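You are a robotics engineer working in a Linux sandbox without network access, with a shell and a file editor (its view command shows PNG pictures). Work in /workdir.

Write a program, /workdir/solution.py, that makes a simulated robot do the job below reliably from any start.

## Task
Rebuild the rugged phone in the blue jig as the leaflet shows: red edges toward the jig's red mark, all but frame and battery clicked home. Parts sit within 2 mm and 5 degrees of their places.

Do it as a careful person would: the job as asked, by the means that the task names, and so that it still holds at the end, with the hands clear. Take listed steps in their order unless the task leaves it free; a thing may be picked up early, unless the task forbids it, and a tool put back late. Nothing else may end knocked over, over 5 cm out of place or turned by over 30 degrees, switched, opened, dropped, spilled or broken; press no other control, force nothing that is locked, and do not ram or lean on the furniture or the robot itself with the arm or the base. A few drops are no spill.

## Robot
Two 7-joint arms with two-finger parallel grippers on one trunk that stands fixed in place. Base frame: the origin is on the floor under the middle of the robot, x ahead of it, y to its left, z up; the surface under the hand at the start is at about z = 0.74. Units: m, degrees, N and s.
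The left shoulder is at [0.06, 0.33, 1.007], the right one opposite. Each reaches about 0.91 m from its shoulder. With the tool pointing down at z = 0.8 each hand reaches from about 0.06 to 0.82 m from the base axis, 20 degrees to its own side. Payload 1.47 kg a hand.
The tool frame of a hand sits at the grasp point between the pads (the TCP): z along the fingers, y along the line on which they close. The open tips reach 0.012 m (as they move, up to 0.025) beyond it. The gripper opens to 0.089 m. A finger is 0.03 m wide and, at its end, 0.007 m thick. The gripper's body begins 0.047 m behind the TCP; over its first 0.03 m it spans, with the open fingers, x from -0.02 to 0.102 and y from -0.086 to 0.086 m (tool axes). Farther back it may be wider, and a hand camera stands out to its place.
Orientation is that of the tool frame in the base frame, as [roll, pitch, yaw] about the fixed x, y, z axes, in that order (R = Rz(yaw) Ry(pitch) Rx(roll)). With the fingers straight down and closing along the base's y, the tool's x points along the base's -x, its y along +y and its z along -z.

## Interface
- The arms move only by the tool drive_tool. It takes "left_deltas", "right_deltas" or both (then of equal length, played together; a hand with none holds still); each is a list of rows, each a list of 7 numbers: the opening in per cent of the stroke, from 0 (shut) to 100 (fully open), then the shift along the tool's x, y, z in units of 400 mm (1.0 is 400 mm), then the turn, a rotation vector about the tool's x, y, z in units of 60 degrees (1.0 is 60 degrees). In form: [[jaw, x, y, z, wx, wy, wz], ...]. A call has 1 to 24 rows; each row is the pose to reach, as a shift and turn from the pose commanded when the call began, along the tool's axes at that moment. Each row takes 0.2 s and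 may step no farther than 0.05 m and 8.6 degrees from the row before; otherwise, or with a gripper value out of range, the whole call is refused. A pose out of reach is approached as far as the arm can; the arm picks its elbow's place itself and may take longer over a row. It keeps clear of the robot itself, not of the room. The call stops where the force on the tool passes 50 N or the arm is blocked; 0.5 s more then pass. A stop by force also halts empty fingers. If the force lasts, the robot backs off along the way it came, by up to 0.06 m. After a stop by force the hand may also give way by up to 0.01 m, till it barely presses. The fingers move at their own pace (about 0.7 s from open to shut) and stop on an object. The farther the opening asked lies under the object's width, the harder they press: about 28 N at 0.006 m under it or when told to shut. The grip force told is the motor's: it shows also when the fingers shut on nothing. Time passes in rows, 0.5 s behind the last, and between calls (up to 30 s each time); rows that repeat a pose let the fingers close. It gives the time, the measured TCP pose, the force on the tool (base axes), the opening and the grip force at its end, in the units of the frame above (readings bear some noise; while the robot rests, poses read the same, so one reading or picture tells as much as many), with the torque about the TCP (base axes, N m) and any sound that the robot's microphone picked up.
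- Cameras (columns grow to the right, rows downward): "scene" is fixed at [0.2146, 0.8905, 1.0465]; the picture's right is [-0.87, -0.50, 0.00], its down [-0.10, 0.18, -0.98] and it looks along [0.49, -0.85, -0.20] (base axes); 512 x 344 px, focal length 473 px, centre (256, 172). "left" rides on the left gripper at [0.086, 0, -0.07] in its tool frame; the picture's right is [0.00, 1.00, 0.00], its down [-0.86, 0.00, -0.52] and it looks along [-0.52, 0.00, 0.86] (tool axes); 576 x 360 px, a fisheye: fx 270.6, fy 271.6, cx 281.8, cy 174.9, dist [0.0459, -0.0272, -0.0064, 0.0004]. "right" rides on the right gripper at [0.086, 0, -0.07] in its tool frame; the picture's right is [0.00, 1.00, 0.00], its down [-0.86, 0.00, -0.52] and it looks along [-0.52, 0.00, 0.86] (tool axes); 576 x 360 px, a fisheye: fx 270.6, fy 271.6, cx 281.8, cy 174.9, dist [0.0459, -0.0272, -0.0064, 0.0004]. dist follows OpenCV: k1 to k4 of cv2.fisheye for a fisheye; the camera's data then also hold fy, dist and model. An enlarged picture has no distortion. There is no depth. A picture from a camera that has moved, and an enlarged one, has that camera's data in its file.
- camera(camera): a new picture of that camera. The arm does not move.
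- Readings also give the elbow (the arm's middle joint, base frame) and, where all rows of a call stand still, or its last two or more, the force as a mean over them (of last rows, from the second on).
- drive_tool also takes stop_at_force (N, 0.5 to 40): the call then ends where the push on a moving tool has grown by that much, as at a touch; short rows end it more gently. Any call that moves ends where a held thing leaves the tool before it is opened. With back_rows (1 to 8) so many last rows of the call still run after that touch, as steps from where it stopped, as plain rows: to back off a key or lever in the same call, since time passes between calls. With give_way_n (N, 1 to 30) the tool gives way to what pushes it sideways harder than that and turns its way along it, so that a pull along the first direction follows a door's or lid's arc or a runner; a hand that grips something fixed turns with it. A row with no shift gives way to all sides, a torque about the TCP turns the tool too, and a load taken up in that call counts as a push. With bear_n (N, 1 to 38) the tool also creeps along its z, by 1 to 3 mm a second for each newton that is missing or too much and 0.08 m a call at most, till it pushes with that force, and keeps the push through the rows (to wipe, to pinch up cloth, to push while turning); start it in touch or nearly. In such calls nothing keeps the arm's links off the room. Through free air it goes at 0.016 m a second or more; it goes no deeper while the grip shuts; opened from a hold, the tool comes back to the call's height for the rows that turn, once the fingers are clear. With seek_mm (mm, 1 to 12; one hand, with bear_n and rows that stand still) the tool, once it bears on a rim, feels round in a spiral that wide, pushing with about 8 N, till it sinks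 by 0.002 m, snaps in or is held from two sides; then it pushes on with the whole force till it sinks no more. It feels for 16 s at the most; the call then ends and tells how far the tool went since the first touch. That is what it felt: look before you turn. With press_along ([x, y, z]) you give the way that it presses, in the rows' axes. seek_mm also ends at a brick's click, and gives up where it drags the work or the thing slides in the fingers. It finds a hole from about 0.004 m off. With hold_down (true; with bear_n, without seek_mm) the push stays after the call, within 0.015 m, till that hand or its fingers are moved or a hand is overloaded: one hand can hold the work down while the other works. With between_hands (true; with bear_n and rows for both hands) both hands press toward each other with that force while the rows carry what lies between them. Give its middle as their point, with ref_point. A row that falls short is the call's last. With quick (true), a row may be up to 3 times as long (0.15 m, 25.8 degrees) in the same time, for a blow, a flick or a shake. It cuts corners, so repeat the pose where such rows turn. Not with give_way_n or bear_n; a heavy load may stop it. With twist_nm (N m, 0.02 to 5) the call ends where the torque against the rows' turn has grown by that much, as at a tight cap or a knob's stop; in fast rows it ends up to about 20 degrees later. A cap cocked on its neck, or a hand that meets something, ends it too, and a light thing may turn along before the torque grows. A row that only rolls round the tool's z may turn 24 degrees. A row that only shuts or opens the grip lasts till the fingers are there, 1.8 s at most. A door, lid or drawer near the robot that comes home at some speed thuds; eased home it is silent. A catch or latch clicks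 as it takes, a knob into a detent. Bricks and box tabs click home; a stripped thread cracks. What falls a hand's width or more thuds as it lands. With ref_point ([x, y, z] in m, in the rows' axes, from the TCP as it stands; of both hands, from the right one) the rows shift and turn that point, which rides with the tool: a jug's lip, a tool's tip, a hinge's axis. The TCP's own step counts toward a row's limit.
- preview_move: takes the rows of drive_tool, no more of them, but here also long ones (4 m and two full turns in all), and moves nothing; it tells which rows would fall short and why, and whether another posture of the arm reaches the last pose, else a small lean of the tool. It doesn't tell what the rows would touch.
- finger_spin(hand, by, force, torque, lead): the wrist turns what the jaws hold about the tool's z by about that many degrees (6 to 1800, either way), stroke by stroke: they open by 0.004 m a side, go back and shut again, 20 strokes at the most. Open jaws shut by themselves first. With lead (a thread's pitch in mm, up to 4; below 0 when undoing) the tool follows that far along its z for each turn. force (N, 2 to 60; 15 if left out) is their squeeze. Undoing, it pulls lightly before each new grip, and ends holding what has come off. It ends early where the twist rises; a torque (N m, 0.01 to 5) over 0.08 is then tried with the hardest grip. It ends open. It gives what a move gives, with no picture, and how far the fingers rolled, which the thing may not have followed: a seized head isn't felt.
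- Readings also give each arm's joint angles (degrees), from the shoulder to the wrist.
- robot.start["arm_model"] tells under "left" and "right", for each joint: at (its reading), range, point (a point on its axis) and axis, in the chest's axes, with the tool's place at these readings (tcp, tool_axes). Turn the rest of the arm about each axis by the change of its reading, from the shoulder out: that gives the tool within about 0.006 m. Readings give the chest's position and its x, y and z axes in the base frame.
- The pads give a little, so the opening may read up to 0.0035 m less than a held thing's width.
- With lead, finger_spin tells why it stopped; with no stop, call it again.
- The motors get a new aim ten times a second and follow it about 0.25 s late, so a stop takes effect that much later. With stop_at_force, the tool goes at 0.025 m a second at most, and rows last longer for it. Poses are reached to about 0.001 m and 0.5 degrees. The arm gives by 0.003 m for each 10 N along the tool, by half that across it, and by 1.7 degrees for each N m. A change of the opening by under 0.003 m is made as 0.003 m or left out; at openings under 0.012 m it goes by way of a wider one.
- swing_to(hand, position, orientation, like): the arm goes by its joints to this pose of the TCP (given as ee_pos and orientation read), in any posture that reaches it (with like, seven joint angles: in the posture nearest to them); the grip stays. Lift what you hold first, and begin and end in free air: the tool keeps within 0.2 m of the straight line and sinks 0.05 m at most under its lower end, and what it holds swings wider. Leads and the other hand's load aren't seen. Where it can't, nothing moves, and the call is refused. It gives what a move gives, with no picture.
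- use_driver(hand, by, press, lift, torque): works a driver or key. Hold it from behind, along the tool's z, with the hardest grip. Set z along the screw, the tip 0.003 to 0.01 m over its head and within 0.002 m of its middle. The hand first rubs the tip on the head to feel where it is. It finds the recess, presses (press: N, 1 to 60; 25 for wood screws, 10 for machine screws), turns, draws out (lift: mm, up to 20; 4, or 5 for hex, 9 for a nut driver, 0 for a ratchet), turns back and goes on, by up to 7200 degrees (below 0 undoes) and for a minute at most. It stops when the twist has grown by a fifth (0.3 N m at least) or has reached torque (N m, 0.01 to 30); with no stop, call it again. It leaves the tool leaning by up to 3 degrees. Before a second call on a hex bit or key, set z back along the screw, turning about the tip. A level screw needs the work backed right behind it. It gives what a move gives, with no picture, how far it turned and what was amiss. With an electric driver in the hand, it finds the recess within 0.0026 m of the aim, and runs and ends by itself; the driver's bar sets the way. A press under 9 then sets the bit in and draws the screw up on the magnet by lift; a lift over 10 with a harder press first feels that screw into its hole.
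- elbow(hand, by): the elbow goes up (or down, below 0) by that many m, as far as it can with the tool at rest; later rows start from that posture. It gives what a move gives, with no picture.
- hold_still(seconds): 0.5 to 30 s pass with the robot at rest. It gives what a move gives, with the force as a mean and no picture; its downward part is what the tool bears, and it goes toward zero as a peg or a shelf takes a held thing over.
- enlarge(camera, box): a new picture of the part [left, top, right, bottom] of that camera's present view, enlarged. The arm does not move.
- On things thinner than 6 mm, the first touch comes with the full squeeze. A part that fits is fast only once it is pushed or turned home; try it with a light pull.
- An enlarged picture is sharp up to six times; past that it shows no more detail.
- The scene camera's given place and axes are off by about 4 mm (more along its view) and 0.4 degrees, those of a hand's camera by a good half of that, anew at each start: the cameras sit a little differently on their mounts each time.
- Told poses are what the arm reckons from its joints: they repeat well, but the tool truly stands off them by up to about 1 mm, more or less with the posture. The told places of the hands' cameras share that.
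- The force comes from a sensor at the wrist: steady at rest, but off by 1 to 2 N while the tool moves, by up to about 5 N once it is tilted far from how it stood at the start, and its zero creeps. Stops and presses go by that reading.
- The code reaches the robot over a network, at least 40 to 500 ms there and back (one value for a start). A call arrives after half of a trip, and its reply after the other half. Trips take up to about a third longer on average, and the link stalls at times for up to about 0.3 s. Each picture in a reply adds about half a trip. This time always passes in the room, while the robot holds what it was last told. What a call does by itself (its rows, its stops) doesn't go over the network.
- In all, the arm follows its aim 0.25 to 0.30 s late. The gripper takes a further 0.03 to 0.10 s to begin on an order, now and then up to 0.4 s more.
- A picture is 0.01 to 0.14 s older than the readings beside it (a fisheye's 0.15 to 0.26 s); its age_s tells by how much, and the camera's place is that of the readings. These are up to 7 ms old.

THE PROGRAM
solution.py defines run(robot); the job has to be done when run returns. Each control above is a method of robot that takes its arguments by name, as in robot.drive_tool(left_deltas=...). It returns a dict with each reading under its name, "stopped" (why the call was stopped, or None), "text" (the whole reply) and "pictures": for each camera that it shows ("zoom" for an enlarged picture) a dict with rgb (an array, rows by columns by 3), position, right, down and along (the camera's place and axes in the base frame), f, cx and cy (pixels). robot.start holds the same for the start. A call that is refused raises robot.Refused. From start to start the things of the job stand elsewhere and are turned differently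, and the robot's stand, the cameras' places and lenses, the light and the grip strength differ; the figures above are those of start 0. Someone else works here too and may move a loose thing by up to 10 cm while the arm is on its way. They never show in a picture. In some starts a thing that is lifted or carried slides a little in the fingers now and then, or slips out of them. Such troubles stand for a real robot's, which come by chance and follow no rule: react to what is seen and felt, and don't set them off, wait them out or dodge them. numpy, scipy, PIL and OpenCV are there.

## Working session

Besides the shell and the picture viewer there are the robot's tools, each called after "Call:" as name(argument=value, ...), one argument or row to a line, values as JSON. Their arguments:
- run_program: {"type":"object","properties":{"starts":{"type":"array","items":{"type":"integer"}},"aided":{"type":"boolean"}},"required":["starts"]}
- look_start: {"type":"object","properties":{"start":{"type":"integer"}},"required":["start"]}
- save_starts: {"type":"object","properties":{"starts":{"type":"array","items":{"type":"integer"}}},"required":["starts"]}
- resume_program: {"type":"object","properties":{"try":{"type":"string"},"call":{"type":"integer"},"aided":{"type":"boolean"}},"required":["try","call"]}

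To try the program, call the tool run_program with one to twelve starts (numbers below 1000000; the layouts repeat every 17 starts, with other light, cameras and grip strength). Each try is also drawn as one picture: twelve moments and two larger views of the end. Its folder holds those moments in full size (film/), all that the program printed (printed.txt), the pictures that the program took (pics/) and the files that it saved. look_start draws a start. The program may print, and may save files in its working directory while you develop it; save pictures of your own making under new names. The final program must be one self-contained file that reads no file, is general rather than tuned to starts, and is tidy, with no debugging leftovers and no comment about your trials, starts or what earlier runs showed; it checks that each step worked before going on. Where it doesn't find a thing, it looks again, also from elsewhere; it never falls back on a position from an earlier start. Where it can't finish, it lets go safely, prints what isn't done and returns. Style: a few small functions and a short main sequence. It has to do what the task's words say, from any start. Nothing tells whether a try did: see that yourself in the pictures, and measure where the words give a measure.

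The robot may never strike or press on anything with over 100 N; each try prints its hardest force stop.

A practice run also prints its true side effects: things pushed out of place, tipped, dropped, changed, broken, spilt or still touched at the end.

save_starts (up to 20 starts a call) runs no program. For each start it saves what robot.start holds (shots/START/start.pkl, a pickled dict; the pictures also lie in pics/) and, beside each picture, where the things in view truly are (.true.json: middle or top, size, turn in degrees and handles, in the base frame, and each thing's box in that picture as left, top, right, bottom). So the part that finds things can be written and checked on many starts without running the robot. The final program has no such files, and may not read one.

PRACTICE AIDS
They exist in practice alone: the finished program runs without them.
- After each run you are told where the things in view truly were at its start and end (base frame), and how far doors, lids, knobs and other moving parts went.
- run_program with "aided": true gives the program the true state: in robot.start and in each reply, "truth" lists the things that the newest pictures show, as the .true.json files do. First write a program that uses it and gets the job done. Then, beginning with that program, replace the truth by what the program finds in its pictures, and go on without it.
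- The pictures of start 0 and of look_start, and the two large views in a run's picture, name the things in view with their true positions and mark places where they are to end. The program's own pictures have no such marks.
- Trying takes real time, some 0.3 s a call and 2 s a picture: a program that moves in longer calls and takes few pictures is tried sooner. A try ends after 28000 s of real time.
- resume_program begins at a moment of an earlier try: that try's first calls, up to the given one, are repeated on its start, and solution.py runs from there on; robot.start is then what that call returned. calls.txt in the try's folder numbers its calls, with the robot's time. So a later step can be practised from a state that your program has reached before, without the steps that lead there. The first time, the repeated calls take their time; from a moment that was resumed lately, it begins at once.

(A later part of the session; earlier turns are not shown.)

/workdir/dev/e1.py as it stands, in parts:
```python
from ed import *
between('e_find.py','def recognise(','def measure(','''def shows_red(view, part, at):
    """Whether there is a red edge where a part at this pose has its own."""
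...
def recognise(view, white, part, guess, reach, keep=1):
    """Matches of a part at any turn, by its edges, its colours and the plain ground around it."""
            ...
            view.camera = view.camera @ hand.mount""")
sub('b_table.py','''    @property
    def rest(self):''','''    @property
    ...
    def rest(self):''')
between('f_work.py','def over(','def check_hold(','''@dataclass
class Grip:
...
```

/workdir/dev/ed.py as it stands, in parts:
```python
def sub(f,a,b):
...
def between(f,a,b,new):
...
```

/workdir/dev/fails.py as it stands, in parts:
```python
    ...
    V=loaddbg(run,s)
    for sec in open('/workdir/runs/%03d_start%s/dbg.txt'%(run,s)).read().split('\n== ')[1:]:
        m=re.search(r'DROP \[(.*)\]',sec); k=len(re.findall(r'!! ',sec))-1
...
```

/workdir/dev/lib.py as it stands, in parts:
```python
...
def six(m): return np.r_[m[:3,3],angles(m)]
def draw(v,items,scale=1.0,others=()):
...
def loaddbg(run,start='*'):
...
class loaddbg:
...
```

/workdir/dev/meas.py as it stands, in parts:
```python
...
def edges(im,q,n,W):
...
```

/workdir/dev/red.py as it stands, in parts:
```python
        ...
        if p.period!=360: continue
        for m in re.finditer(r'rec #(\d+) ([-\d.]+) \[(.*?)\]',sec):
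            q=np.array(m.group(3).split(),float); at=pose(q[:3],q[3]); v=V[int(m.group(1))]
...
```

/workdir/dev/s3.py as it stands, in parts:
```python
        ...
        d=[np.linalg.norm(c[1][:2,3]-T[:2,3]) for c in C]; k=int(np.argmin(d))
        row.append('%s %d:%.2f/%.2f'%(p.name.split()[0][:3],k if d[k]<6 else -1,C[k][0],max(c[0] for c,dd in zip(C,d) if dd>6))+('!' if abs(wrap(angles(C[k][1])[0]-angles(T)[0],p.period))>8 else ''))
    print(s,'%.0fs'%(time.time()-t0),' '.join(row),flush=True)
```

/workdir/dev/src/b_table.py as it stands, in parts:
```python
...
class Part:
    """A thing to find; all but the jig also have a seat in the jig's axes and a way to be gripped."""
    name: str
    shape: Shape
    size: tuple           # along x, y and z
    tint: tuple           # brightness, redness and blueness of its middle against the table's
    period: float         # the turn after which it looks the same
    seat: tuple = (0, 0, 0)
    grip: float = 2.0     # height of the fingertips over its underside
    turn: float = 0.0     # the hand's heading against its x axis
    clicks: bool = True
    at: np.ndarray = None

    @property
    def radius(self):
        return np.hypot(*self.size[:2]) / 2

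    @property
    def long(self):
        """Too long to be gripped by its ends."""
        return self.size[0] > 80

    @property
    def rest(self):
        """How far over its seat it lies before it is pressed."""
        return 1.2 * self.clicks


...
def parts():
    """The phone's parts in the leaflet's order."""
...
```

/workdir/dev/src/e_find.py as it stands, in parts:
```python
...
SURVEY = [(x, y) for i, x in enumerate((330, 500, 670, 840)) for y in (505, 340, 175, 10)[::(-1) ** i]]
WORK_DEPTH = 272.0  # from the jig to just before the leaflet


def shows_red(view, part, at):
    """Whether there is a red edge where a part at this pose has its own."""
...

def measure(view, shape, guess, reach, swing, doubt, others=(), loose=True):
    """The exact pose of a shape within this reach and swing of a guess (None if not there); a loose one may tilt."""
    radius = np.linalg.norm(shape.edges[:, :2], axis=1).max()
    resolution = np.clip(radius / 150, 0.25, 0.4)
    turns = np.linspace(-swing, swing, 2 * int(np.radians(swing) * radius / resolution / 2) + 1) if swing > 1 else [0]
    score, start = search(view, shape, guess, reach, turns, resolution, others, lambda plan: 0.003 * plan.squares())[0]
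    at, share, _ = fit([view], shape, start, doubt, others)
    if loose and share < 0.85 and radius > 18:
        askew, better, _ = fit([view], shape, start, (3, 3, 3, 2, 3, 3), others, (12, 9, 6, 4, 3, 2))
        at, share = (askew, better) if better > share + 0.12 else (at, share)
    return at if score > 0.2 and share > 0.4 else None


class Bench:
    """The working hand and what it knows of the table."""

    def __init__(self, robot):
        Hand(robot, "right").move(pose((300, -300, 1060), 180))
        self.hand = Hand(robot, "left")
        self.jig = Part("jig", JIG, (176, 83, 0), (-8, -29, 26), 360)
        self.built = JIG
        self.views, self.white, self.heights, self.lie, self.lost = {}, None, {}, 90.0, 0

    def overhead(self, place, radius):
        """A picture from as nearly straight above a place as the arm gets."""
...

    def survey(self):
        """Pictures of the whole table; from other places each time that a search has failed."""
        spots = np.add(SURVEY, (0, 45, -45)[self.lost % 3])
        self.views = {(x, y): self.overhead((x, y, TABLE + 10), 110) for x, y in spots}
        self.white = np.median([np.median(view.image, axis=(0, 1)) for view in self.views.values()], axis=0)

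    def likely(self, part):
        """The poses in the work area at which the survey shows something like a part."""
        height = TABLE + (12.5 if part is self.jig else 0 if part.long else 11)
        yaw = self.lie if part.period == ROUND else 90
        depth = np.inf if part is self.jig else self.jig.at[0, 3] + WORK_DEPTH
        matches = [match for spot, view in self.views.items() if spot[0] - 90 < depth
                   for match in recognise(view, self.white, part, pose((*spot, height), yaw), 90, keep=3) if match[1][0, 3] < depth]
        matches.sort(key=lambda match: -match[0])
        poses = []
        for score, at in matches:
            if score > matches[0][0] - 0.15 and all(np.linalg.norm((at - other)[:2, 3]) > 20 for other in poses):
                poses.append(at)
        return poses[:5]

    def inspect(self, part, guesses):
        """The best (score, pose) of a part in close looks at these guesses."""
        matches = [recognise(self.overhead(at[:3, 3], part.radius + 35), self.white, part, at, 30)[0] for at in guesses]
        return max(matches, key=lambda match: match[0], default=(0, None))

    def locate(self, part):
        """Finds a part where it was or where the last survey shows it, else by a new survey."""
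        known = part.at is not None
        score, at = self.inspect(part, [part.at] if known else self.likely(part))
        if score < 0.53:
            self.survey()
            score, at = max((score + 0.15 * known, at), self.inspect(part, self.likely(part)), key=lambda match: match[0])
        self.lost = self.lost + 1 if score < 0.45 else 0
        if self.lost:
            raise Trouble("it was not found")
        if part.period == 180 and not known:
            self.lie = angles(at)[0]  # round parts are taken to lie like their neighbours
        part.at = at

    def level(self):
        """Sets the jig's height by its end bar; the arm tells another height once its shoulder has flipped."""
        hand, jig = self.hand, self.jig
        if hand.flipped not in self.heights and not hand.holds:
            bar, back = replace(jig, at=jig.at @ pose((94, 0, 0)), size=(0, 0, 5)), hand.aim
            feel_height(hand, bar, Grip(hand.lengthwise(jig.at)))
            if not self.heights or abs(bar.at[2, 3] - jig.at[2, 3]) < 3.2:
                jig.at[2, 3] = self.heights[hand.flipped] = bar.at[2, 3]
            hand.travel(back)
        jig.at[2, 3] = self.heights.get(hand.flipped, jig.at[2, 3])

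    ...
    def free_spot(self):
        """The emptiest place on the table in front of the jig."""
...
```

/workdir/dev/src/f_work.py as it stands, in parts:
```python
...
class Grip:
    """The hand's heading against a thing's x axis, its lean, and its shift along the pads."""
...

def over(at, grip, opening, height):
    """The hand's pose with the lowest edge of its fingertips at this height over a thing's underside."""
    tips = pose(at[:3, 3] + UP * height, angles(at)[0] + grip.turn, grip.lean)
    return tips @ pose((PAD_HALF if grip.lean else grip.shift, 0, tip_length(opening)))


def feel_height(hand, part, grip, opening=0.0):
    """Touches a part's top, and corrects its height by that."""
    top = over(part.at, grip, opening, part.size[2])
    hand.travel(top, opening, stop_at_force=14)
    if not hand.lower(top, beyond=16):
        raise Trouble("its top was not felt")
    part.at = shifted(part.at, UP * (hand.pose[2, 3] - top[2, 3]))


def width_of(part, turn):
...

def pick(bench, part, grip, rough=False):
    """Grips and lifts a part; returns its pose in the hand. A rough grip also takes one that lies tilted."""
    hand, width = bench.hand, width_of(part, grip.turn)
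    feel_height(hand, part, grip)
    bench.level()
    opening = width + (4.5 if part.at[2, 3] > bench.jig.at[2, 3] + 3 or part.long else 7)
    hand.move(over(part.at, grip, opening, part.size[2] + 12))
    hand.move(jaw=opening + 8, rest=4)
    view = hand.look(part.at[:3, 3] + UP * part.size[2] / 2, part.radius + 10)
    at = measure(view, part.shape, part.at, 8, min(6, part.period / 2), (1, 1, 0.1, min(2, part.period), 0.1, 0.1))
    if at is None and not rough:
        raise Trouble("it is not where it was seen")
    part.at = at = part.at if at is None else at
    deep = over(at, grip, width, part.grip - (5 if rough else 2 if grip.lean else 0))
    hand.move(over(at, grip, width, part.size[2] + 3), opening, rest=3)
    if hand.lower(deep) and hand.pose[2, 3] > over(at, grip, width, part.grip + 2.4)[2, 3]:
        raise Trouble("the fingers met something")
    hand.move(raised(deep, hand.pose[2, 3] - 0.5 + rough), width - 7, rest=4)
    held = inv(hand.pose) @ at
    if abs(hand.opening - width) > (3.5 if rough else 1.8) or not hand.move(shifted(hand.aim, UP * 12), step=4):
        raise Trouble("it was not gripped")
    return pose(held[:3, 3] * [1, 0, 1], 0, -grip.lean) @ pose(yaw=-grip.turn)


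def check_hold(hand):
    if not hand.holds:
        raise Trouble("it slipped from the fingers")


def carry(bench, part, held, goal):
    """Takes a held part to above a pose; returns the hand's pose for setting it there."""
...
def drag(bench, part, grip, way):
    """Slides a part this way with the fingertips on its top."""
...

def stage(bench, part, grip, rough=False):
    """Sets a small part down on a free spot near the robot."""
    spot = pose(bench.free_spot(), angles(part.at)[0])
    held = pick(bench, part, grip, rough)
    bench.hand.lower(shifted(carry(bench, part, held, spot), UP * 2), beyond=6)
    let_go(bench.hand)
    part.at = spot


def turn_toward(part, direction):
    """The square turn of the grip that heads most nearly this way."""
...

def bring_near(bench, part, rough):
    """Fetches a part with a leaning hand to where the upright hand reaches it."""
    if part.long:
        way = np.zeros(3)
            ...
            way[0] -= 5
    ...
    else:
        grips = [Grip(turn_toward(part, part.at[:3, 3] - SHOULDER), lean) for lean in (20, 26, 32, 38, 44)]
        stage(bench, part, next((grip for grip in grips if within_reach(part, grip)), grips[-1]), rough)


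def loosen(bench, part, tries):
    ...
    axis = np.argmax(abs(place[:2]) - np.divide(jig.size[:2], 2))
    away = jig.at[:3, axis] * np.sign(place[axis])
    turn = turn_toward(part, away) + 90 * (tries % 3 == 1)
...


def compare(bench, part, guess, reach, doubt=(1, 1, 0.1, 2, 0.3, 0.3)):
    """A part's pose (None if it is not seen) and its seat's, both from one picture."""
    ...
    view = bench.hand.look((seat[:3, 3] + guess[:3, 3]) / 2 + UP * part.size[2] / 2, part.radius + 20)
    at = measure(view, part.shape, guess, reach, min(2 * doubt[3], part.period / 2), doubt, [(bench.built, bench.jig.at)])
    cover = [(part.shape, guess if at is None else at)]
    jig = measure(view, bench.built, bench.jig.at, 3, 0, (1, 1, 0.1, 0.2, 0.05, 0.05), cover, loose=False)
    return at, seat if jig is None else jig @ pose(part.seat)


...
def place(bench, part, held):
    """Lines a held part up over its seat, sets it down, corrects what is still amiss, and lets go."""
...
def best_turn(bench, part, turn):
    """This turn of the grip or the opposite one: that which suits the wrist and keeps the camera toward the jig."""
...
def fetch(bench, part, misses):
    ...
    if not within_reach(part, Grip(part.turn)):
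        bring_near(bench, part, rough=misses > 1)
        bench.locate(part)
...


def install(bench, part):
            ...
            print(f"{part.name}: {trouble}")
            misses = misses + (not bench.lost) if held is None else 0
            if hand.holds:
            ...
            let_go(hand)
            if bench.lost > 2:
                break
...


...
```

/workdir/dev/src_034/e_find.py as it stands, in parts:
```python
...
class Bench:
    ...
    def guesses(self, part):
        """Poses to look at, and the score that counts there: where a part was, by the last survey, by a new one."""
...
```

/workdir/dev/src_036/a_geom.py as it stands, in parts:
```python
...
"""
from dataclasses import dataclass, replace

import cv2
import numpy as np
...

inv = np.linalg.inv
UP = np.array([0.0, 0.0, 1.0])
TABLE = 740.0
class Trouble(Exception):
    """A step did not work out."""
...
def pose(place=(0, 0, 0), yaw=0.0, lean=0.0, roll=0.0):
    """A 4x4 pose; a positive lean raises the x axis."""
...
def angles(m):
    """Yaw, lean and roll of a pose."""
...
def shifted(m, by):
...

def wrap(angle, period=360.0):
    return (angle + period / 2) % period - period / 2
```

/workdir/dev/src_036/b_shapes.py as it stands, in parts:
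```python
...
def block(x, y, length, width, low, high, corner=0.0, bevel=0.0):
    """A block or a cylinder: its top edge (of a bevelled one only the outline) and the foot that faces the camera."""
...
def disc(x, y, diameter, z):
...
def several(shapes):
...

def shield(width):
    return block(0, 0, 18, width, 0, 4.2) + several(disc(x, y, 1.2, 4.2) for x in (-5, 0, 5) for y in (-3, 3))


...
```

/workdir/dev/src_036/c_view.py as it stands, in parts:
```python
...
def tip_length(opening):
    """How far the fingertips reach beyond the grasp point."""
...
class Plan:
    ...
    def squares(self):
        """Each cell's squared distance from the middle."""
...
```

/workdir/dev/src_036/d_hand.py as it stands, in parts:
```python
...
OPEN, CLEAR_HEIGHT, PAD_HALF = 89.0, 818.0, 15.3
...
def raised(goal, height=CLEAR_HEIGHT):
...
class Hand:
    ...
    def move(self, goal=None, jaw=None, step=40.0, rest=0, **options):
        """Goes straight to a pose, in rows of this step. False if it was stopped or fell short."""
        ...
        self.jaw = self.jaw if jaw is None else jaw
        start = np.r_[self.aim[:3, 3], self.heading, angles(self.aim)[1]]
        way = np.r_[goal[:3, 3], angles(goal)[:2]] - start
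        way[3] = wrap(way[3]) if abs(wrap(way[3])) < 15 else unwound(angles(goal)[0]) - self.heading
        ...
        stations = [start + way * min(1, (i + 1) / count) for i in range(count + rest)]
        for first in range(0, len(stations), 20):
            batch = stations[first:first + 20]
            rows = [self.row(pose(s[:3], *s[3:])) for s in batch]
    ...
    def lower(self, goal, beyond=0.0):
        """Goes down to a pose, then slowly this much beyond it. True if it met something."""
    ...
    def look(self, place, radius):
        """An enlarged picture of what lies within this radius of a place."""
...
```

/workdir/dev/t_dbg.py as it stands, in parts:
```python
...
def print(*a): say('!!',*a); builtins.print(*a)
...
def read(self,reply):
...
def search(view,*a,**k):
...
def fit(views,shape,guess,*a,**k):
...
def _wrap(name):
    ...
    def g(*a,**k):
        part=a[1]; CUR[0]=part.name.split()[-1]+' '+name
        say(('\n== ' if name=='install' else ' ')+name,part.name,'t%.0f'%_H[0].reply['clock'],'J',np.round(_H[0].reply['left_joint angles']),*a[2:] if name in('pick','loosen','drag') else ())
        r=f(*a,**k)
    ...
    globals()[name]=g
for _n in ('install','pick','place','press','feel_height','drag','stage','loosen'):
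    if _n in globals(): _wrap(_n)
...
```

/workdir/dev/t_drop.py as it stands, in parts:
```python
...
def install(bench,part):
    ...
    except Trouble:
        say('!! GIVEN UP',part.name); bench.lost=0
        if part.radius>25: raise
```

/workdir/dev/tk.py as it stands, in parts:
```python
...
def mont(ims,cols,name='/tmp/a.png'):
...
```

```bash
cd /workdir/dev; cat > scores.py <<'E'
import re,glob,sys,numpy as np
T={};F={}
for d in sorted(glob.glob('/workdir/runs/03[3467]_*')):
    for sec in open(d+'/dbg.txt').read().split('\n== ')[1:]:
        name=re.match(r'install (.*) t\d',sec).group(1); first=re.split(r'\n (?:pick|stage|drag)',sec)[0]
        r=[(float(a),np.array(b.split(),float)) for a,b in re.findall(r'rec #\d+ ([-\d.]+) \[(.*?)\]',first)]
        if not r: continue
        best=max(r,key=lambda x:x[0]); T.setdefault(name,[]).append(best[0])
        F.setdefault(name,[]).extend(s for s,q in r if np.linalg.norm(q[:2]-best[1][:2])>15)
for n in T: print('%-16s true'%n,np.sort(T[n])[:4],'median %.2f'%np.median(T[n]),'false',np.sort(F[n])[-3:])
E
python scores.py
cat > tilt.py <<'E'
from lib import *
import time
P={p.name:p for p in parts()}
def measure2(view,part,guess,reach,swing):
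    shape=part.shape; radius=part.radius; resolution=np.clip(radius/100,0.3,0.6)
    turns=np.linspace(-swing,swing,2*int(np.radians(swing)*radius/resolution/2)+1) if swing>1 else [0]
    out=[]
    for lean,roll in [(0,0)]+[(a*np.cos(t),a*np.sin(t)) for a in (16,) for t in np.radians(np.arange(0,360,45))]:
        g=shifted(guess,-UP*(min(15,part.size[0]/2)*abs(np.sin(np.radians(lean)))+min(7,part.size[1]/2)*abs(np.sin(np.radians(roll)))))@pose(lean=lean,roll=roll)
        score,start=search(view,shape,g,reach,turns,resolution)[0]
        at,share,_=fit([view],shape,start,(3,3,1.5,3,6,6),(),(12,9,6,4,3,2))
        out.append((share,score,lean,roll,at))
    return sorted(out,key=lambda o:-o[0])
ims=[]
for run,s,name,idx in [(37,3,'screen frame',[24,29,35]),(37,0,'back shell',[306]),(37,16,'back shell',[972]),(37,13,'card hatch',[355]),(37,16,'large shield',[336]),(36,16,'lens cover',[171]),(36,13,'charging board',[75,77])]:
    V=loaddbg(run,s)
    for i in idx:
        v=V[i]; g=v.fits[0][1]; g=pose(g[:3,3],angles(g)[0]); t=time.time(); o=measure2(v,P[name],g,10,8)
        print(run,s,name,i,'%.1fs'%(time.time()-t),' | '.join('%.2f %.2f %s'%(q[0],q[1],six(inv(g)@q[4]).round()) for q in o[:3]))
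        ims.append(draw(v,[(P[name].shape,o[0][4])],0.5))
mont(ims,5)
E
python tilt.py | sed 's/  */ /g'
```

```text
screen frame     true [0.77 0.77 0.78 0.79] median 0.83 false []
logic board      true [0.62 0.62 0.63 0.63] median 0.64 false []
charging board   true [0.49 0.54 0.57 0.57] median 0.68 false []
wide camera      true [0.7  0.71 0.73 0.73] median 0.75 false [0.34 0.34 0.35]
earpiece         true [0.79 0.8  0.81 0.81] median 0.84 false []
main camera      true [0.39 0.58 0.58 0.6 ] median 0.65 false [0.38 0.38 0.39]
large shield     true [0.64 0.65 0.66 0.67] median 0.71 false [0.5  0.51 0.54]
small shield     true [0.71 0.72 0.72 0.73] median 0.76 false []
vibration motor  true [0.68 0.7  0.71 0.72] median 0.78 false []
loudspeaker      true [0.81 0.85 0.85 0.86] median 0.88 false []
thick battery    true [0.73 0.8  0.8  0.81] median 0.82 false [0.12 0.21 0.21]
back shell       true [0.7  0.71 0.71 0.71] median 0.73 false []
lens cover       true [0.73 0.77 0.77 0.79] median 0.80 false []
finger sensor    true [0.83 0.83 0.84 0.84] median 0.85 false []
card hatch       true [0.7  0.72 0.72 0.73] median 0.73 false []
37 3 screen frame 24 1.3s 0.99 0.52 [ 3. 2. -1. -0. -0. 19.] | 0.98 0.60 [ 3. 2. -0. -0. -0. 19.] | 0.98 0.86 [ 3. 2. -0. -0. -0. 19.]
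37 3 screen frame 29 1.3s 0.99 0.41 [ 1. 7. 1. 0. 0. 20.] | 0.93 0.62 [ 6. 7. -1. 0. -1. 18.] | 0.62 0.46 [ 2. 7. 1. -2. 6. 19.]
37 3 screen frame 35 1.2s 0.97 0.78 [ 2. -1. 1. 0. 1. 0.] | 0.61 0.39 [ 3. -1. 0. 2. 7. 1.] | 0.58 0.46 [ 8. -2. -2. 1. 6. 0.]
37 0 back shell 306 2.0s 0.94 0.42 [-1. 7. -1. 0. -0. 29.] | 0.94 0.33 [-1. 7. -1. 0. -0. 28.] | 0.42 0.30 [ 4. 6. -5. -1. 10. 18.]
37 16 back shell 972 2.1s 0.92 0.53 [ 1. 4. -0. -1. 3. 18.] | 0.79 0.39 [ 0. 4. -0. -1. 3. 18.] | 0.46 0.39 [ 4. 3. -4. -1. 11. 15.]
37 13 card hatch 355 0.6s 0.89 0.68 [-1. 1. 0. -0. -0. 22.] | 0.87 0.34 [-1. 1. -0. -1. 0. 21.] | 0.85 0.26 [-0. 1. -1. -1. 0. 21.]
37 16 large shield 336 0.4s 1.00 0.62 [-3. -1. -1. 2. 20. -2.] | 1.00 0.44 [-3. -1. -1. 2. 20. -3.] | 0.98 0.41 [-2. -0. -2. 3. 20. 2.]
36 16 lens cover 171 0.6s 0.87 0.51 [ 1. 2. -2. -1. 0. 26.] | 0.85 0.35 [ 1. 2. -2. -1. 0. 26.] | 0.50 0.35 [ 1. 2. -3. -7. -4. 15.]
36 13 charging board 75 1.0s 0.84 0.61 [ 0. 1. -2. 0. -4. 2.] | 0.68 0.47 [-1. 1. -2. -1. -5. 1.] | 0.65 0.42 [-4. 1. -6. -1. -9. 6.]
36 13 charging board 77 1.0s 0.84 0.57 [-1. -0. -2. -1. -3. 0.] | 0.78 0.42 [-1. -0. -2. -1. -3. 0.] | 0.73 0.47 [-1. -0. -2. -1. -4. 0.]
```

View /tmp/a.png

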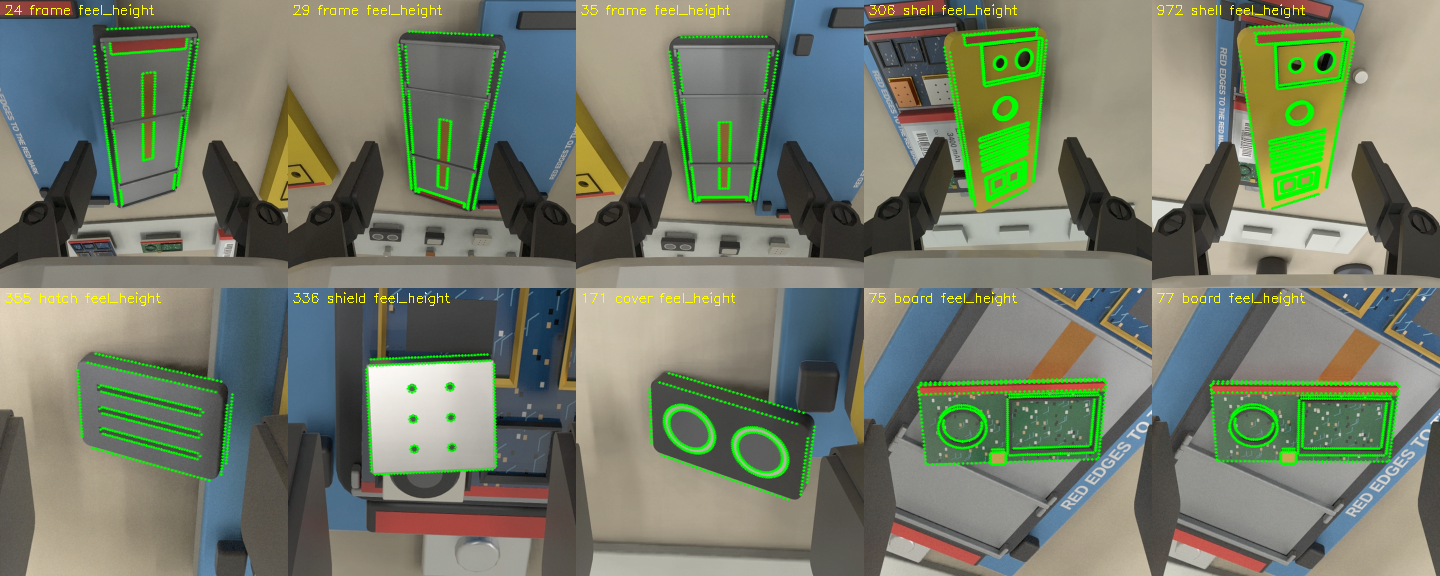

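```bash
cd /workdir/dev; cat > dots.py <<'E'
from lib import *
import re
P={p.name:p for p in parts()}
def sh(width,k): return block(0, 0, 18, width, 0, 4.2) + several(k*[disc(x, y, 1.2, 4.2) for x in (-5, 0, 5) for y in (-3, 3)])
for run,s in [(37,16),(37,13),(34,13),(34,17),(34,21),(34,28),(34,31)]:
    V=loaddbg(run,s); txt=open('/workdir/runs/%03d_start%s/dbg.txt'%(run,s)).read()
    white=np.median([np.median(v.image,axis=(0,1)) for v in V[0:16]],axis=0)
    for name,w in (('large shield',20),('small shield',12)):
        sec=[x for x in txt.split('\n== ') if x.startswith('install '+name)][0]; out=[]; seen=[]
        for m in re.finditer(r'rec #(\d+) ([-\d.]+) \[(.*?)\]',sec):
            q=np.array(m.group(3).split(),float)
            if float(m.group(2))<0.3 or any(np.linalg.norm(q[:2]-o)<8 for o in seen): continue
            seen.append(q[:2]); v=V[int(m.group(1))]
            out.append('(%d %d) '%tuple(q[:2])+' '.join('%.2f'%recognise(v,white,replace(P[name],shape=sh(w,k)),pose(q[:3],q[3]),8)[0][0] for k in (1,2,4)))
        sv=[]
        for k in (1,2,4):
            ms=sorted([m for spot,v in zip(SURVEY,V[0:16]) if spot[0]<760 for m in recognise(v,white,replace(P[name],shape=sh(w,k)),pose((*spot,751),90),90,keep=3)],key=lambda m:-m[0])
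            t=[m[0] for m in ms if np.linalg.norm(m[1][:2,3]-seen[0])<15]; f=[m[0] for m in ms if np.linalg.norm(m[1][:2,3]-seen[0])>=15]; sv.append('%.2f/%.2f'%(t[0] if t else 0,f[0]))
        print(run,s,name[:5],'survey',' '.join(sv),'close',' | '.join(out[:6]))
E
python dots.py
```

```text
37 16 large survey 0.56/0.51 0.49/0.42 0.41/0.30 close (557 411) 0.70 0.67 0.64 | (614 412) 0.43 0.36 0.28 | (537 308) 0.34 0.22 0.13 | (527 161) 0.54 0.44 0.31 | (547 71) 0.42 0.33 0.22 | (527 359) 0.44 0.35 0.24
37 16 small survey 0.63/0.33 0.54/0.27 0.45/0.19 close (614 463) 0.78 0.73 0.67 | (590 457) 0.60 0.48 0.34 | (508 292) 0.35 0.24 0.11 | (520 249) 0.35 0.28 0.20
37 13 large survey 0.59/0.44 0.54/0.35 0.48/0.25 close (538 352) 0.72 0.68 0.63 | (518 32) 0.29 0.24 0.16 | (528 111) 0.48 0.38 0.26 | (536 268) 0.53 0.49 0.44 | (537 33) 0.37 0.29 0.19 | (527 308) 0.36 0.27 0.16
37 13 small survey 0.63/0.21 0.53/0.16 0.43/0.10 close (587 411) 0.77 0.72 0.67 | (596 411) 0.48 0.35 0.31 | (370 170) 0.74 0.70 0.65
34 13 large survey 0.58/0.47 0.50/0.38 0.45/0.27 close (551 350) 0.66 0.62 0.58 | (527 111) 0.53 0.43 0.30 | (536 239) 0.62 0.57 0.51
34 13 small survey 0.59/0.21 0.49/0.16 0.39/0.10 close (601 409) 0.75 0.69 0.63
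34 17 large survey 0.52/0.43 0.46/0.34 0.41/0.23 close (608 370) 0.75 0.72 0.68 | (663 364) 0.41 0.32 0.22
34 17 small survey 0.62/0.18 0.53/0.13 0.43/0.08 close (671 415) 0.76 0.70 0.65
34 21 large survey 0.60/0.49 0.54/0.40 0.45/0.29 close (495 362) 0.76 0.72 0.67 | (528 109) 0.53 0.43 0.30
34 21 small survey 0.65/0.21 0.58/0.16 0.49/0.10 close (552 413) 0.75 0.69 0.63
34 28 large survey 0.74/0.49 0.66/0.40 0.57/0.28 close (616 476) 0.72 0.68 0.64
34 28 small survey 0.62/0.22 0.54/0.17 0.45/0.11 close (675 524) 0.76 0.70 0.64
34 31 large survey 0.62/0.41 0.54/0.32 0.45/0.21 close (660 354) 0.79 0.72 0.65
34 31 small survey 0.65/0.23 0.56/0.17 0.47/0.12 close (716 406) 0.76 0.72 0.67
```

```bash
cd /workdir/dev; cat > e2.py <<'E'
from ed import *
sub('b_shapes.py',"several(disc(x, y, 1.2, 4.2) for x in (-5, 0, 5) for y in (-3, 3))","several(3 * [disc(x, y, 1.2, 4.2) for x in (-5, 0, 5) for y in (-3, 3)])")
sub('b_shapes.py','def shield(width):\n','def shield(width):\n    """Its holes count threefold, as they alone tell it from a plain plate."""\n')
sub('d_hand.py',"""self.heading, angles(self.aim)[1]]
        way = np.r_[goal[:3, 3], angles(goal)[:2]] - start""","""self.heading, angles(self.aim)[1:]]
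        way = np.r_[goal[:3, 3], angles(goal)] - start""")
between('e_find.py','def measure(','class Bench','''def measure(view, shape, guess, reach, swing, doubt, others=(), tilts=(), enough=0.4):
    """The exact pose of a shape within this reach and swing of a guess, or near one of these tilts; None if not there."""
    radius = np.linalg.norm(shape.edges[:, :2], axis=1).max()
    resolution = np.clip(radius / 150, 0.25, 0.4)
    turns = np.linspace(-swing, swing, 2 * int(np.radians(swing) * radius / resolution / 2) + 1) if swing > 1 else [0]

    def match(guess, doubt, reaches):
        score, start = search(view, shape, guess, reach, turns, resolution, others, lambda plan: 0.003 * plan.squares())[0]
        at, share, _ = fit([view], shape, start, doubt, others, reaches)
        return share * (score > 0.15), at

    share, at = match(guess, doubt, (6, 4, 3, 2, 2))
    if share < 0.85 and tilts:
        better, askew = max((match(guess @ tilt, (3, 3, 2.5, 2, 4, 4), (12, 9, 6, 4, 3, 2)) for tilt in tilts), key=first)
        share, at = (better, askew) if better > share + 0.12 else (share, at)
    return at if share > enough else None


''')
sub('e_find.py',"""WORK_DEPTH = 272.0  # from the jig to just before the leaflet
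""","""WORK_DEPTH = 272.0  # from the jig to just before the leaflet
LEVEL = [pose()]
TILTS = LEVEL + [pose((0, 0, -2.5), 0, 16 * np.cos(way), 16 * np.sin(way)) for way in np.radians(range(0, 360, 45))]
""")
sub('a_geom.py',"from dataclasses import dataclass, replace\n","from dataclasses import dataclass, replace\nfrom operator import itemgetter\n")
sub('a_geom.py',"inv = np.linalg.inv\n","inv, first = np.linalg.inv, itemgetter(0)\n")
sub('d_hand.py',"""        for first in range(0, len(stations), 20):
            batch = stations[first:first + 20]""","""        for done in range(0, len(stations), 20):
            batch = stations[done:done + 20]""")
sub('e_find.py',"self.views, self.white, self.heights, self.lie, self.lost = {}, None, {}, 90.0, 0","self.views, self.white, self.heights, self.lie = {}, None, {}, 90.0")
sub('e_find.py','''    def survey(self):
        """Pictures of the whole table; from other places each time that a search has failed."""
        spots = np.add(SURVEY, (0, 45, -45)[self.lost % 3])
        self.views = {(x, y): self.overhead((x, y, TABLE + 10), 110) for x, y in spots}
''','''    def survey(self, offset):
        self.views = {(x, y): self.overhead((x, y, TABLE + 10), 110) for x, y in np.add(SURVEY, offset)}
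''')
sub('e_find.py',"matches.sort(key=lambda match: -match[0])","matches.sort(key=first, reverse=True)")
between('e_find.py','    def inspect(','    def level(','''    def inspect(self, part, guesses, reach=30):
        """The best (score, pose) of a part in close looks at these guesses."""
        matches = [recognise(self.overhead(at[:3, 3], part.radius + reach + 5), self.white, part, at, reach)[0] for at in guesses]
        return max(matches, key=first, default=(0, None))

    def locate(self, part):
        """Finds a part where it was or where the last survey shows it, else by a new survey from other places."""
        known = part.at is not None
        score, at = self.inspect(part, [part.at], 45) if known else self.inspect(part, self.likely(part))
        if score < 0.53:
            self.survey((0, 45, -45)[part.searches % 3])
            part.searches += 1
            score, at = max((max(score + 0.15, 0.48) if known else score, at), self.inspect(part, self.likely(part)), key=first)
        if score < 0.45:
            raise Trouble("it was not found")
        if part.period == 180 and not known:
            self.lie = angles(at)[0]  # round parts are taken to lie like their neighbours
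        part.at = at

''')
sub('b_table.py',"    at: np.ndarray = None\n","    at: np.ndarray = None\n    searches: int = 0     # how often the whole table was searched for it\n")
between('f_work.py','def over(','def feel_height(','''def over(at, grip, opening, height):
    """The hand's pose with the lowest edge of its fingertips at this height over a thing's underside."""
    return at @ pose(UP * height, grip.turn, grip.lean) @ pose((PAD_HALF if grip.lean else grip.shift, 0, tip_length(opening)))


''')
between('f_work.py','def pick(','def check_hold(','''def sight(bench, part, grip, tilts):
    """A loose part's exact pose, by a touch and a look from just above."""
    hand, opening = bench.hand, width_of(part, grip.turn) + 14
    feel_height(hand, part, grip)
    bench.level()
    hand.move(over(part.at, grip, opening, part.size[2] + 12))
    hand.move(jaw=opening, rest=4)
    view = hand.look(part.at[:3, 3] + UP * part.size[2] / 2, part.radius + 10)
    doubt = (1, 1, 0.1, min(2, part.period), 0.1, 0.1)
    at = measure(view, part.shape, part.at, 8, min(6, part.period / 2), doubt, tilts=tilts, enough=0.6)
    if at is None:
        raise Trouble("it is not where it was seen")
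    part.at = upright(at)
    return at


def pick(bench, part, grip, tilts=()):
    """Grips and lifts a part that lies level or near one of these tilts; returns its pose in the hand."""
    hand, width = bench.hand, width_of(part, grip.turn)
    at = sight(bench, part, grip, tilts)
    opening = width + (4.5 if at[2, 3] > bench.jig.at[2, 3] + 3 or part.long else 7)
    deep = over(at, grip, width, part.grip - (2 if grip.lean or tilts else 0))
    shallow = over(at, grip, width, part.grip + 2.4 + 5 * np.linalg.norm(at[:2, 2]))
    hand.move(over(at, grip, width, part.size[2] + 12), opening, rest=3)
    if hand.lower(deep) and hand.pose[2, 3] > shallow[2, 3]:
        raise Trouble("the fingers met something")
    hand.move(raised(hand.aim, hand.pose[2, 3] - 0.5), width - 7, rest=4)
    held = inv(hand.pose) @ at
    if abs(hand.opening - width) > 1.8 or not hand.move(shifted(hand.aim, UP * 12), step=4, stop_at_force=15):
        raise Trouble("it was not gripped")
    return pose(held[:3, 3] * [1, 0, 1], 0, -grip.lean) @ pose(yaw=-grip.turn)


''')
sub('a_geom.py','def wrap(','''def upright(m):
    return pose(m[:3, 3], angles(m)[0])


def wrap(''')
sub('f_work.py','''def stage(bench, part, grip, rough=False):
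    """Sets a small part down on a free spot near the robot."""
    spot = pose(bench.free_spot(), angles(part.at)[0])
    held = pick(bench, part, grip, rough)
    bench.hand.lower(shifted(carry(bench, part, held, spot), UP * 2), beyond=6)
''','''def stage(bench, part, grip):
    """Sets a part down on a free spot near the robot."""
    spot = pose(bench.free_spot(), angles(part.at if grip.lean else bench.jig.at)[0])
    held = pick(bench, part, grip, TILTS)
    bench.hand.lower(shifted(carry(bench, part, held, spot), UP * 2), beyond=8)
''')
sub('f_work.py',"def bring_near(bench, part, rough):","def bring_near(bench, part):")
sub('f_work.py',"grips[-1]), rough)","grips[-1]))")
sub('f_work.py',"bring_near(bench, part, rough=misses > 1)","bring_near(bench, part)")
between('f_work.py','    away = jig.at[:3, axis]','def compare(','''    heading = turn_toward(part, jig.at[:3, axis] * place[axis]) + (0 if part.long else 90 * tries)
    turn = best_turn(bench, part, 0 if part.long else heading)
    grip = Grip(turn, shift=11.5 * np.cos(np.radians(turn - heading)))
    if tries % 2 if part.long else tries > 3:
        sight(bench, part, grip, TILTS)
        drag(bench, part, grip, (part.at @ pose(yaw=heading))[:3, 0] * 22)
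    else:
        stage(bench, part, grip)


''')
sub('f_work.py',"""    at = measure(view, part.shape, guess, reach, min(2 * doubt[3], part.period / 2), doubt, [(bench.built, bench.jig.at)])
""","""    swing, tilts = min(2 * doubt[3], part.period / 2), LEVEL if part.radius > 18 else ()
    at = measure(view, part.shape, guess, reach, swing, doubt, [(bench.built, bench.jig.at)], tilts)
""")
sub('f_work.py',", cover, loose=False)",", cover)")
sub('f_work.py',"        part.at = at\n        raise Trouble(\"it lies beside its seat\")","        part.at = upright(at)\n        raise Trouble(\"it lies beside its seat\")")
sub('f_work.py',"misses = misses + (not bench.lost) if held is None else 0","misses = misses + 1 if held is None else 0")
sub('f_work.py',"            if bench.lost > 2:","            if part.searches > 4:")
E
python e2.py; sed -i 's/; bench.lost=0//' t_drop.py
cat > shares.py <<'E'
import re,glob,sys,numpy as np
T={}
for d in sorted(glob.glob('/workdir/runs/03[34]_*')):
    for sec in open(d+'/dbg.txt').read().split('\n== ')[1:]:
        name=re.match(r'install (.*) t\d',sec).group(1)
        for m in re.finditer(r'\n pick (?:(?!\n place).)*?measure \[([^\n]*?)\] d[^\n]*? ([\d.]+) ([\d.]+)\n',sec,re.S): 
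            q=np.array(m.group(1).split(),float); T.setdefault(name,[]).append((float(m.group(3)),float(m.group(2)),round(np.hypot(*q[4:]),1),d[-10:]))
for n in T: print('%-16s'%n,sorted(T[n])[:3],'tilt',sorted(t[2] for t in T[n])[-3:])
E
python shares.py
```

```text
screen frame     [(0.5, 0.32, np.float64(11.3), '34_start21'), (0.82, 0.45, np.float64(8.2), '33_start12'), (0.88, 0.82, np.float64(0.1), '34_start32')] tilt [np.float64(1.9), np.float64(8.2), np.float64(11.3)]
logic board      [(0.87, 0.72, np.float64(0.1), '34_start25'), (0.89, 0.73, np.float64(0.1), '34_start17'), (0.9, 0.74, np.float64(0.1), '033_start9')] tilt [np.float64(0.1), np.float64(0.2), np.float64(0.2)]
charging board   [(0.8, 0.67, np.float64(0.1), '34_start22'), (0.86, 0.67, np.float64(0.0), '34_start19'), (0.86, 0.67, np.float64(0.1), '033_start9')] tilt [np.float64(0.1), np.float64(0.1), np.float64(0.2)]
wide camera      [(0.74, 0.51, np.float64(0.0), '34_start17'), (0.78, 0.54, np.float64(0.0), '34_start19'), (0.78, 0.56, np.float64(0.0), '34_start22')] tilt [np.float64(0.0), np.float64(0.0), np.float64(0.0)]
earpiece         [(0.63, 0.74, np.float64(0.0), '34_start25'), (0.69, 0.78, np.float64(0.0), '033_start9'), (0.74, 0.73, np.float64(0.0), '033_start6')] tilt [np.float64(0.0), np.float64(0.0), np.float64(0.0)]
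main camera      [(0.75, 0.61, np.float64(0.0), '033_start9'), (0.77, 0.64, np.float64(0.0), '34_start25'), (0.78, 0.64, np.float64(0.0), '033_start6')] tilt [np.float64(0.0), np.float64(0.0), np.float64(0.1)]
large shield     [(0.85, 0.64, np.float64(0.0), '34_start24'), (0.88, 0.65, np.float64(0.0), '33_start12'), (0.88, 0.65, np.float64(0.0), '34_start31')] tilt [np.float64(0.1), np.float64(0.2), np.float64(0.2)]
small shield     [(1.0, 0.73, np.float64(0.0), '33_start12'), (1.0, 0.74, np.float64(0.0), '033_start9'), (1.0, 0.75, np.float64(0.0), '033_start1')] tilt [np.float64(0.0), np.float64(0.0), np.float64(0.0)]
vibration motor  [(0.65, 0.63, np.float64(0.0), '34_start25'), (0.68, 0.63, np.float64(0.0), '33_start16'), (0.69, 0.65, np.float64(0.0), '34_start28')] tilt [np.float64(0.0), np.float64(0.0), np.float64(0.1)]
loudspeaker      [(0.76, 0.68, np.float64(0.0), '33_start16'), (0.76, 0.71, np.float64(0.0), '033_start6'), (0.76, 0.72, np.float64(0.0), '033_start1')] tilt [np.float64(0.0), np.float64(0.0), np.float64(0.0)]
thick battery    [(0.66, 0.71, np.float64(0.0), '34_start25'), (0.71, 0.7, np.float64(0.0), '34_start32'), (0.71, 0.74, np.float64(0.0), '34_start17')] tilt [np.float64(0.3), np.float64(0.5), np.float64(2.0)]
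back shell       [(0.92, 0.73, np.float64(0.3), '34_start17'), (0.92, 0.73, np.float64(0.3), '34_start21'), (0.93, 0.76, np.float64(0.3), '34_start13')] tilt [np.float64(0.3), np.float64(0.3), np.float64(0.3)]
lens cover       [(0.9, 0.83, np.float64(0.0), '033_start9'), (0.9, 0.84, np.float64(0.1), '34_start25'), (0.9, 0.86, np.float64(0.0), '033_start6')] tilt [np.float64(0.1), np.float64(0.1), np.float64(0.1)]
finger sensor    [(0.72, 0.74, np.float64(0.0), '033_start1'), (0.76, 0.78, np.float64(0.0), '34_start28'), (0.77, 0.75, np.float64(0.0), '033_start9')] tilt [np.float64(0.0), np.float64(0.0), np.float64(0.0)]
card hatch       [(0.86, 0.79, np.float64(0.0), '34_start24'), (0.88, 0.74, np.float64(0.0), '34_start25'), (0.89, 0.81, np.float64(0.0), '34_start22')] tilt [np.float64(0.0), np.float64(0.0), np.float64(0.1)]
```

```bash
cd /workdir/dev; cat > e3.py <<'E'
from ed import *
sub('e_find.py',"tilts=(), enough=0.4):","tilts=(), enough=0.62):")
between('e_find.py',"        return share * (score > 0.15), at","class Bench",'''        return share, score, at

    share, score, at = match(guess, doubt, (6, 4, 3, 2, 2))
    if share < 0.85 and tilts:
        askew = max((match(guess @ tilt, (3, 3, 2.5, 2, 4, 4), (12, 9, 6, 4, 3, 2)) for tilt in tilts), key=first)
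        if askew[0] > share + 0.12:
            share, score, at = askew
    return at if share > 0.4 and share + score > enough else None


''')
sub('f_work.py',"enough=0.6)","enough=1.05)")
E
python e3.py; sed -i "s/'drag','stage','loosen')/'drag','stage','loosen')/; s/\*a\[2:\] if name in('pick','loosen','drag')/*a[2:3] if name in('pick','loosen','drag')/" t_dbg.py; ./mk.sh t_dbg.py t_drop.py; cp -r src src_038
```

```text
(no output)
```

Call:
run_program(
  starts=[13,0,3],
  aided=true,
)

```text
start 13: the program ran to its end; ended at 718 s after 375 calls; force stops 0; side effects: none; picture: runs/038_start13/film.png
truly, at the start (base frame, m): screen frame middle [0.636, 0.182, 0.744], turned -93.0 degrees; thick battery middle [0.616, 0.034, 0.755], turned -89.0 degrees; logic board middle [0.441, 0.03, 0.753], turned -89.0 degrees; charging board middle [0.526, 0.032, 0.753], turned -89.0 degrees; main camera middle [0.491, 0.395, 0.754], turned -83.0 degrees; wide camera middle [0.497, 0.344, 0.754], turned -83.0 degrees; earpiece middle [0.546, 0.403, 0.754], turned -83.0 degrees; large shield middle [0.553, 0.351, 0.753], turned -83.0 degrees; small shield middle [0.602, 0.41, 0.753], turned -83.0 degrees; loudspeaker middle [0.609, 0.358, 0.754], turned -83.0 degrees; vibration motor middle [0.657, 0.417, 0.754], turned -83.0 degrees; back shell middle [0.732, 0.2, 0.747], turned -92.0 degrees; lens cover middle [0.664, 0.365, 0.753], turned -83.0 degrees; finger sensor middle [0.713, 0.424, 0.753], turned -83.0 degrees; card hatch middle [0.72, 0.372, 0.753], turned -83.0 degrees; microscope head middle [0.564, -0.085, 0.8], turned -90.0 degrees
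truly, at the end (base frame, m): screen frame middle [0.525, 0.21, 0.756], turned -90.0 degrees; thick battery middle [0.616, 0.034, 0.755], turned -89.0 degrees; logic board middle [0.468, 0.139, 0.752], turned -86.0 degrees; charging board middle [0.526, 0.032, 0.753], turned -89.0 degrees; main camera middle [0.491, 0.395, 0.754], turned -83.0 degrees; wide camera middle [0.497, 0.344, 0.754], turned -83.0 degrees; earpiece middle [0.546, 0.403, 0.754], turned -83.0 degrees; large shield middle [0.553, 0.351, 0.753], turned -83.0 degrees; small shield middle [0.602, 0.41, 0.753], turned -83.0 degrees; loudspeaker middle [0.609, 0.358, 0.754], turned -83.0 degrees; vibration motor middle [0.657, 0.417, 0.754], turned -83.0 degrees; back shell middle [0.732, 0.2, 0.747], turned -92.0 degrees; lens cover middle [0.664, 0.365, 0.753], turned -83.0 degrees; finger sensor middle [0.713, 0.424, 0.753], turned -83.0 degrees; card hatch middle [0.72, 0.372, 0.753], turned -83.0 degrees; screw pot middle [0.506, 0.497, 0.752], turned -90.0 degrees
screen frame: it is not where it was seen
logic board: it is not where it was seen
logic board: it is not where it was seen
logic board: it is not where it was seen
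logic board: it was not gripped
logic board: it is not where it was seen
Stopped: the logic board could not be fitted. Not fitted: logic board, charging board, wide camera, earpiece, main camera, large shield, small shield, vibration motor, loudspeaker, thick battery, back shell, lens cover, finger sensor, card hatch.

start 0: the program ran to its end; ended at 3496 s after 1901 calls; force stops 0; side effects: none; picture: runs/038_start0/film.png
truly, at the start (base frame, m): screen frame middle [0.678, 0.17, 0.744], turned -92.0 degrees; thick battery middle [0.71, 0.03, 0.755], turned -89.0 degrees; logic board middle [0.535, 0.027, 0.753], turned -89.0 degrees; charging board middle [0.62, 0.028, 0.753], turned -89.0 degrees; main camera middle [0.56, 0.428, 0.754], turned -97.0 degrees; wide camera middle [0.554, 0.376, 0.754], turned -97.0 degrees; earpiece middle [0.615, 0.421, 0.754], turned -97.0 degrees; large shield middle [0.609, 0.369, 0.753], turned -97.0 degrees; small shield middle [0.671, 0.414, 0.753], turned -97.0 degrees; loudspeaker middle [0.665, 0.363, 0.754], turned -97.0 degrees; vibration motor middle [0.727, 0.407, 0.754], turned -97.0 degrees; back shell middle [0.779, 0.19, 0.747], turned -95.0 degrees; lens cover middle [0.72, 0.356, 0.753], turned -97.0 degrees; finger sensor middle [0.782, 0.401, 0.753], turned -97.0 degrees; card hatch middle [0.776, 0.349, 0.753], turned -97.0 degrees; stage clip middle [0.374, -0.17, 0.759], turned 180.0 degrees
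truly, at the end (base frame, m): 
logic board: it is not where it was seen
logic board: it is not where it was seen
wide camera: it is not where it was seen
wide camera: it is not where it was seen
wide camera: it is not where it was seen
wide camera: it is not where it was seen
wide camera: it is not where it was seen
earpiece: the fingers met something
earpiece: the fingers met something
earpiece: the fingers met something
earpiece: the fingers met something
earpiece: the fingers met something
earpiece: the fingers met something
earpiece: it was not gripped
earpiece: the fingers met something
earpiece: the fingers met something
earpiece: the fingers met something
earpiece: it was not gripped
main camera: it is not where it was seen
main camera: it is not where it was seen
main camera: it is not where it was seen
main camera: it is not where it was seen
main camera: it is not where it was seen
large shield: it is not where it was seen
large shield: it is not where it was seen
small shield: it is not where it was seen
small shield: the fingers met something
small shield: the fingers met something
small shield: the hand was stopped on its way
small shield: the fingers met something
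thick battery: the fingers met something
back shell: it is not where it was seen
back shell: it is not where it was seen
card hatch: the fingers met something

start 3: the program ran to its end; ended at 5114 s after 2757 calls; force stops 0; side effects: none; picture: runs/038_start3/film.png
truly, at the start (base frame, m): screen frame middle [0.628, 0.201, 0.744], turned -92.0 degrees; thick battery middle [0.692, 0.048, 0.755], turned -83.0 degrees; logic board middle [0.518, 0.028, 0.753], turned -83.0 degrees; charging board middle [0.603, 0.038, 0.753], turned -83.0 degrees; main camera middle [0.484, 0.419, 0.754], turned -96.0 degrees; wide camera middle [0.479, 0.367, 0.754], turned -96.0 degrees; earpiece middle [0.54, 0.413, 0.754], turned -96.0 degrees; large shield middle [0.535, 0.362, 0.753], turned -96.0 degrees; small shield middle [0.596, 0.407, 0.753], turned -96.0 degrees; loudspeaker middle [0.59, 0.356, 0.754], turned -96.0 degrees; vibration motor middle [0.652, 0.401, 0.754], turned -96.0 degrees; back shell middle [0.721, 0.193, 0.747], turned -81.0 degrees; lens cover middle [0.646, 0.35, 0.753], turned -96.0 degrees; finger sensor middle [0.707, 0.396, 0.753], turned -96.0 degrees; card hatch middle [0.702, 0.344, 0.753], turned -96.0 degrees; microscope head middle [0.564, -0.085, 0.8], turned -90.0 degrees
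truly, at the end (base frame, m): screen frame middle [0.525, 0.21, 0.756], turned -90.0 degrees; thick battery middle [0.525, 0.199, 0.762], turned -90.0 degrees; logic board middle [0.525, 0.254, 0.761], turned -90.0 degrees; charging board middle [0.525, 0.155, 0.761], turned -90.0 degrees; main camera middle [0.512, 0.396, 0.747], turned 86.0 degrees; wide camera middle [0.518, 0.377, 0.747], turned -82.0 degrees; earpiece middle [0.551, 0.393, 0.747], turned 43.0 degrees; large shield middle [0.536, 0.242, 0.764], turned -90.0 degrees; small shield middle [0.627, 0.396, 0.746], turned 119.0 degrees; loudspeaker middle [0.536, 0.155, 0.765], turned -90.0 degrees; back shell middle [0.525, 0.21, 0.765], turned -90.0 degrees; lens cover middle [0.531, 0.267, 0.774], turned -90.0 degrees; finger sensor middle [0.525, 0.236, 0.774], turned -87.0 degrees; card hatch middle [0.698, 0.315, 0.742], turned 82.0 degrees; screw pot middle [0.506, 0.497, 0.752], turned -90.0 degrees; eyepiece middle [0.34, -0.274, 0.765], turned -90.0 degrees
charging board: it was not gripped
charging board: the fingers met something
wide camera: it is not where it was seen
wide camera: it is not where it was seen
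wide camera: it is not where it was seen
wide camera: it is not where it was seen
wide camera: it is not where it was seen
earpiece: it is not where it was seen
earpiece: it is not where it was seen
earpiece: it is not where it was seen
earpiece: it is not where it was seen
earpiece: it is not where it was seen
main camera: it is not where it was seen
main camera: it is not where it was seen
main camera: it is not where it was seen
main camera: it is not where it was seen
main camera: it is not where it was seen
large shield: it is not where it was seen
large shield: it is not where it was seen
small shield: it is not where it was seen
small shield: it is not where it was seen
small shield: it is not where it was seen
small shield: it is not where it was seen
small shield: it is not where it was seen
vibration motor: the fingers met something
vibration motor: the fingers met something
vibration motor: it was not gripped
vibration motor: the fingers met something
vibration motor: it was not gripped
loudspeaker: it is not where it was seen
loudspeaker: it is not where it was seen
thick battery: the fingers met something
thick battery: the fingers met something
back shell: it is not where it was seen
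back shell: it is not where it was seen
lens cover: it was not gripped
lens cover: the fingers met something
lens cover: the fingers met something
lens cover: it was not gripped
lens cover: the fingers met something
lens cover: the fingers met something
lens cover: it was not gripped
lens cover: the fingers met something
lens cover: it was not gripped
finger sensor: the fingers met something
finger sensor: the fingers met something
card hatch: it is not where it was seen
card hatch: it is not where it was seen
card hatch: it is not where it was seen
card hatch: it is not where it was seen
card hatch: it is not where it was seen
```

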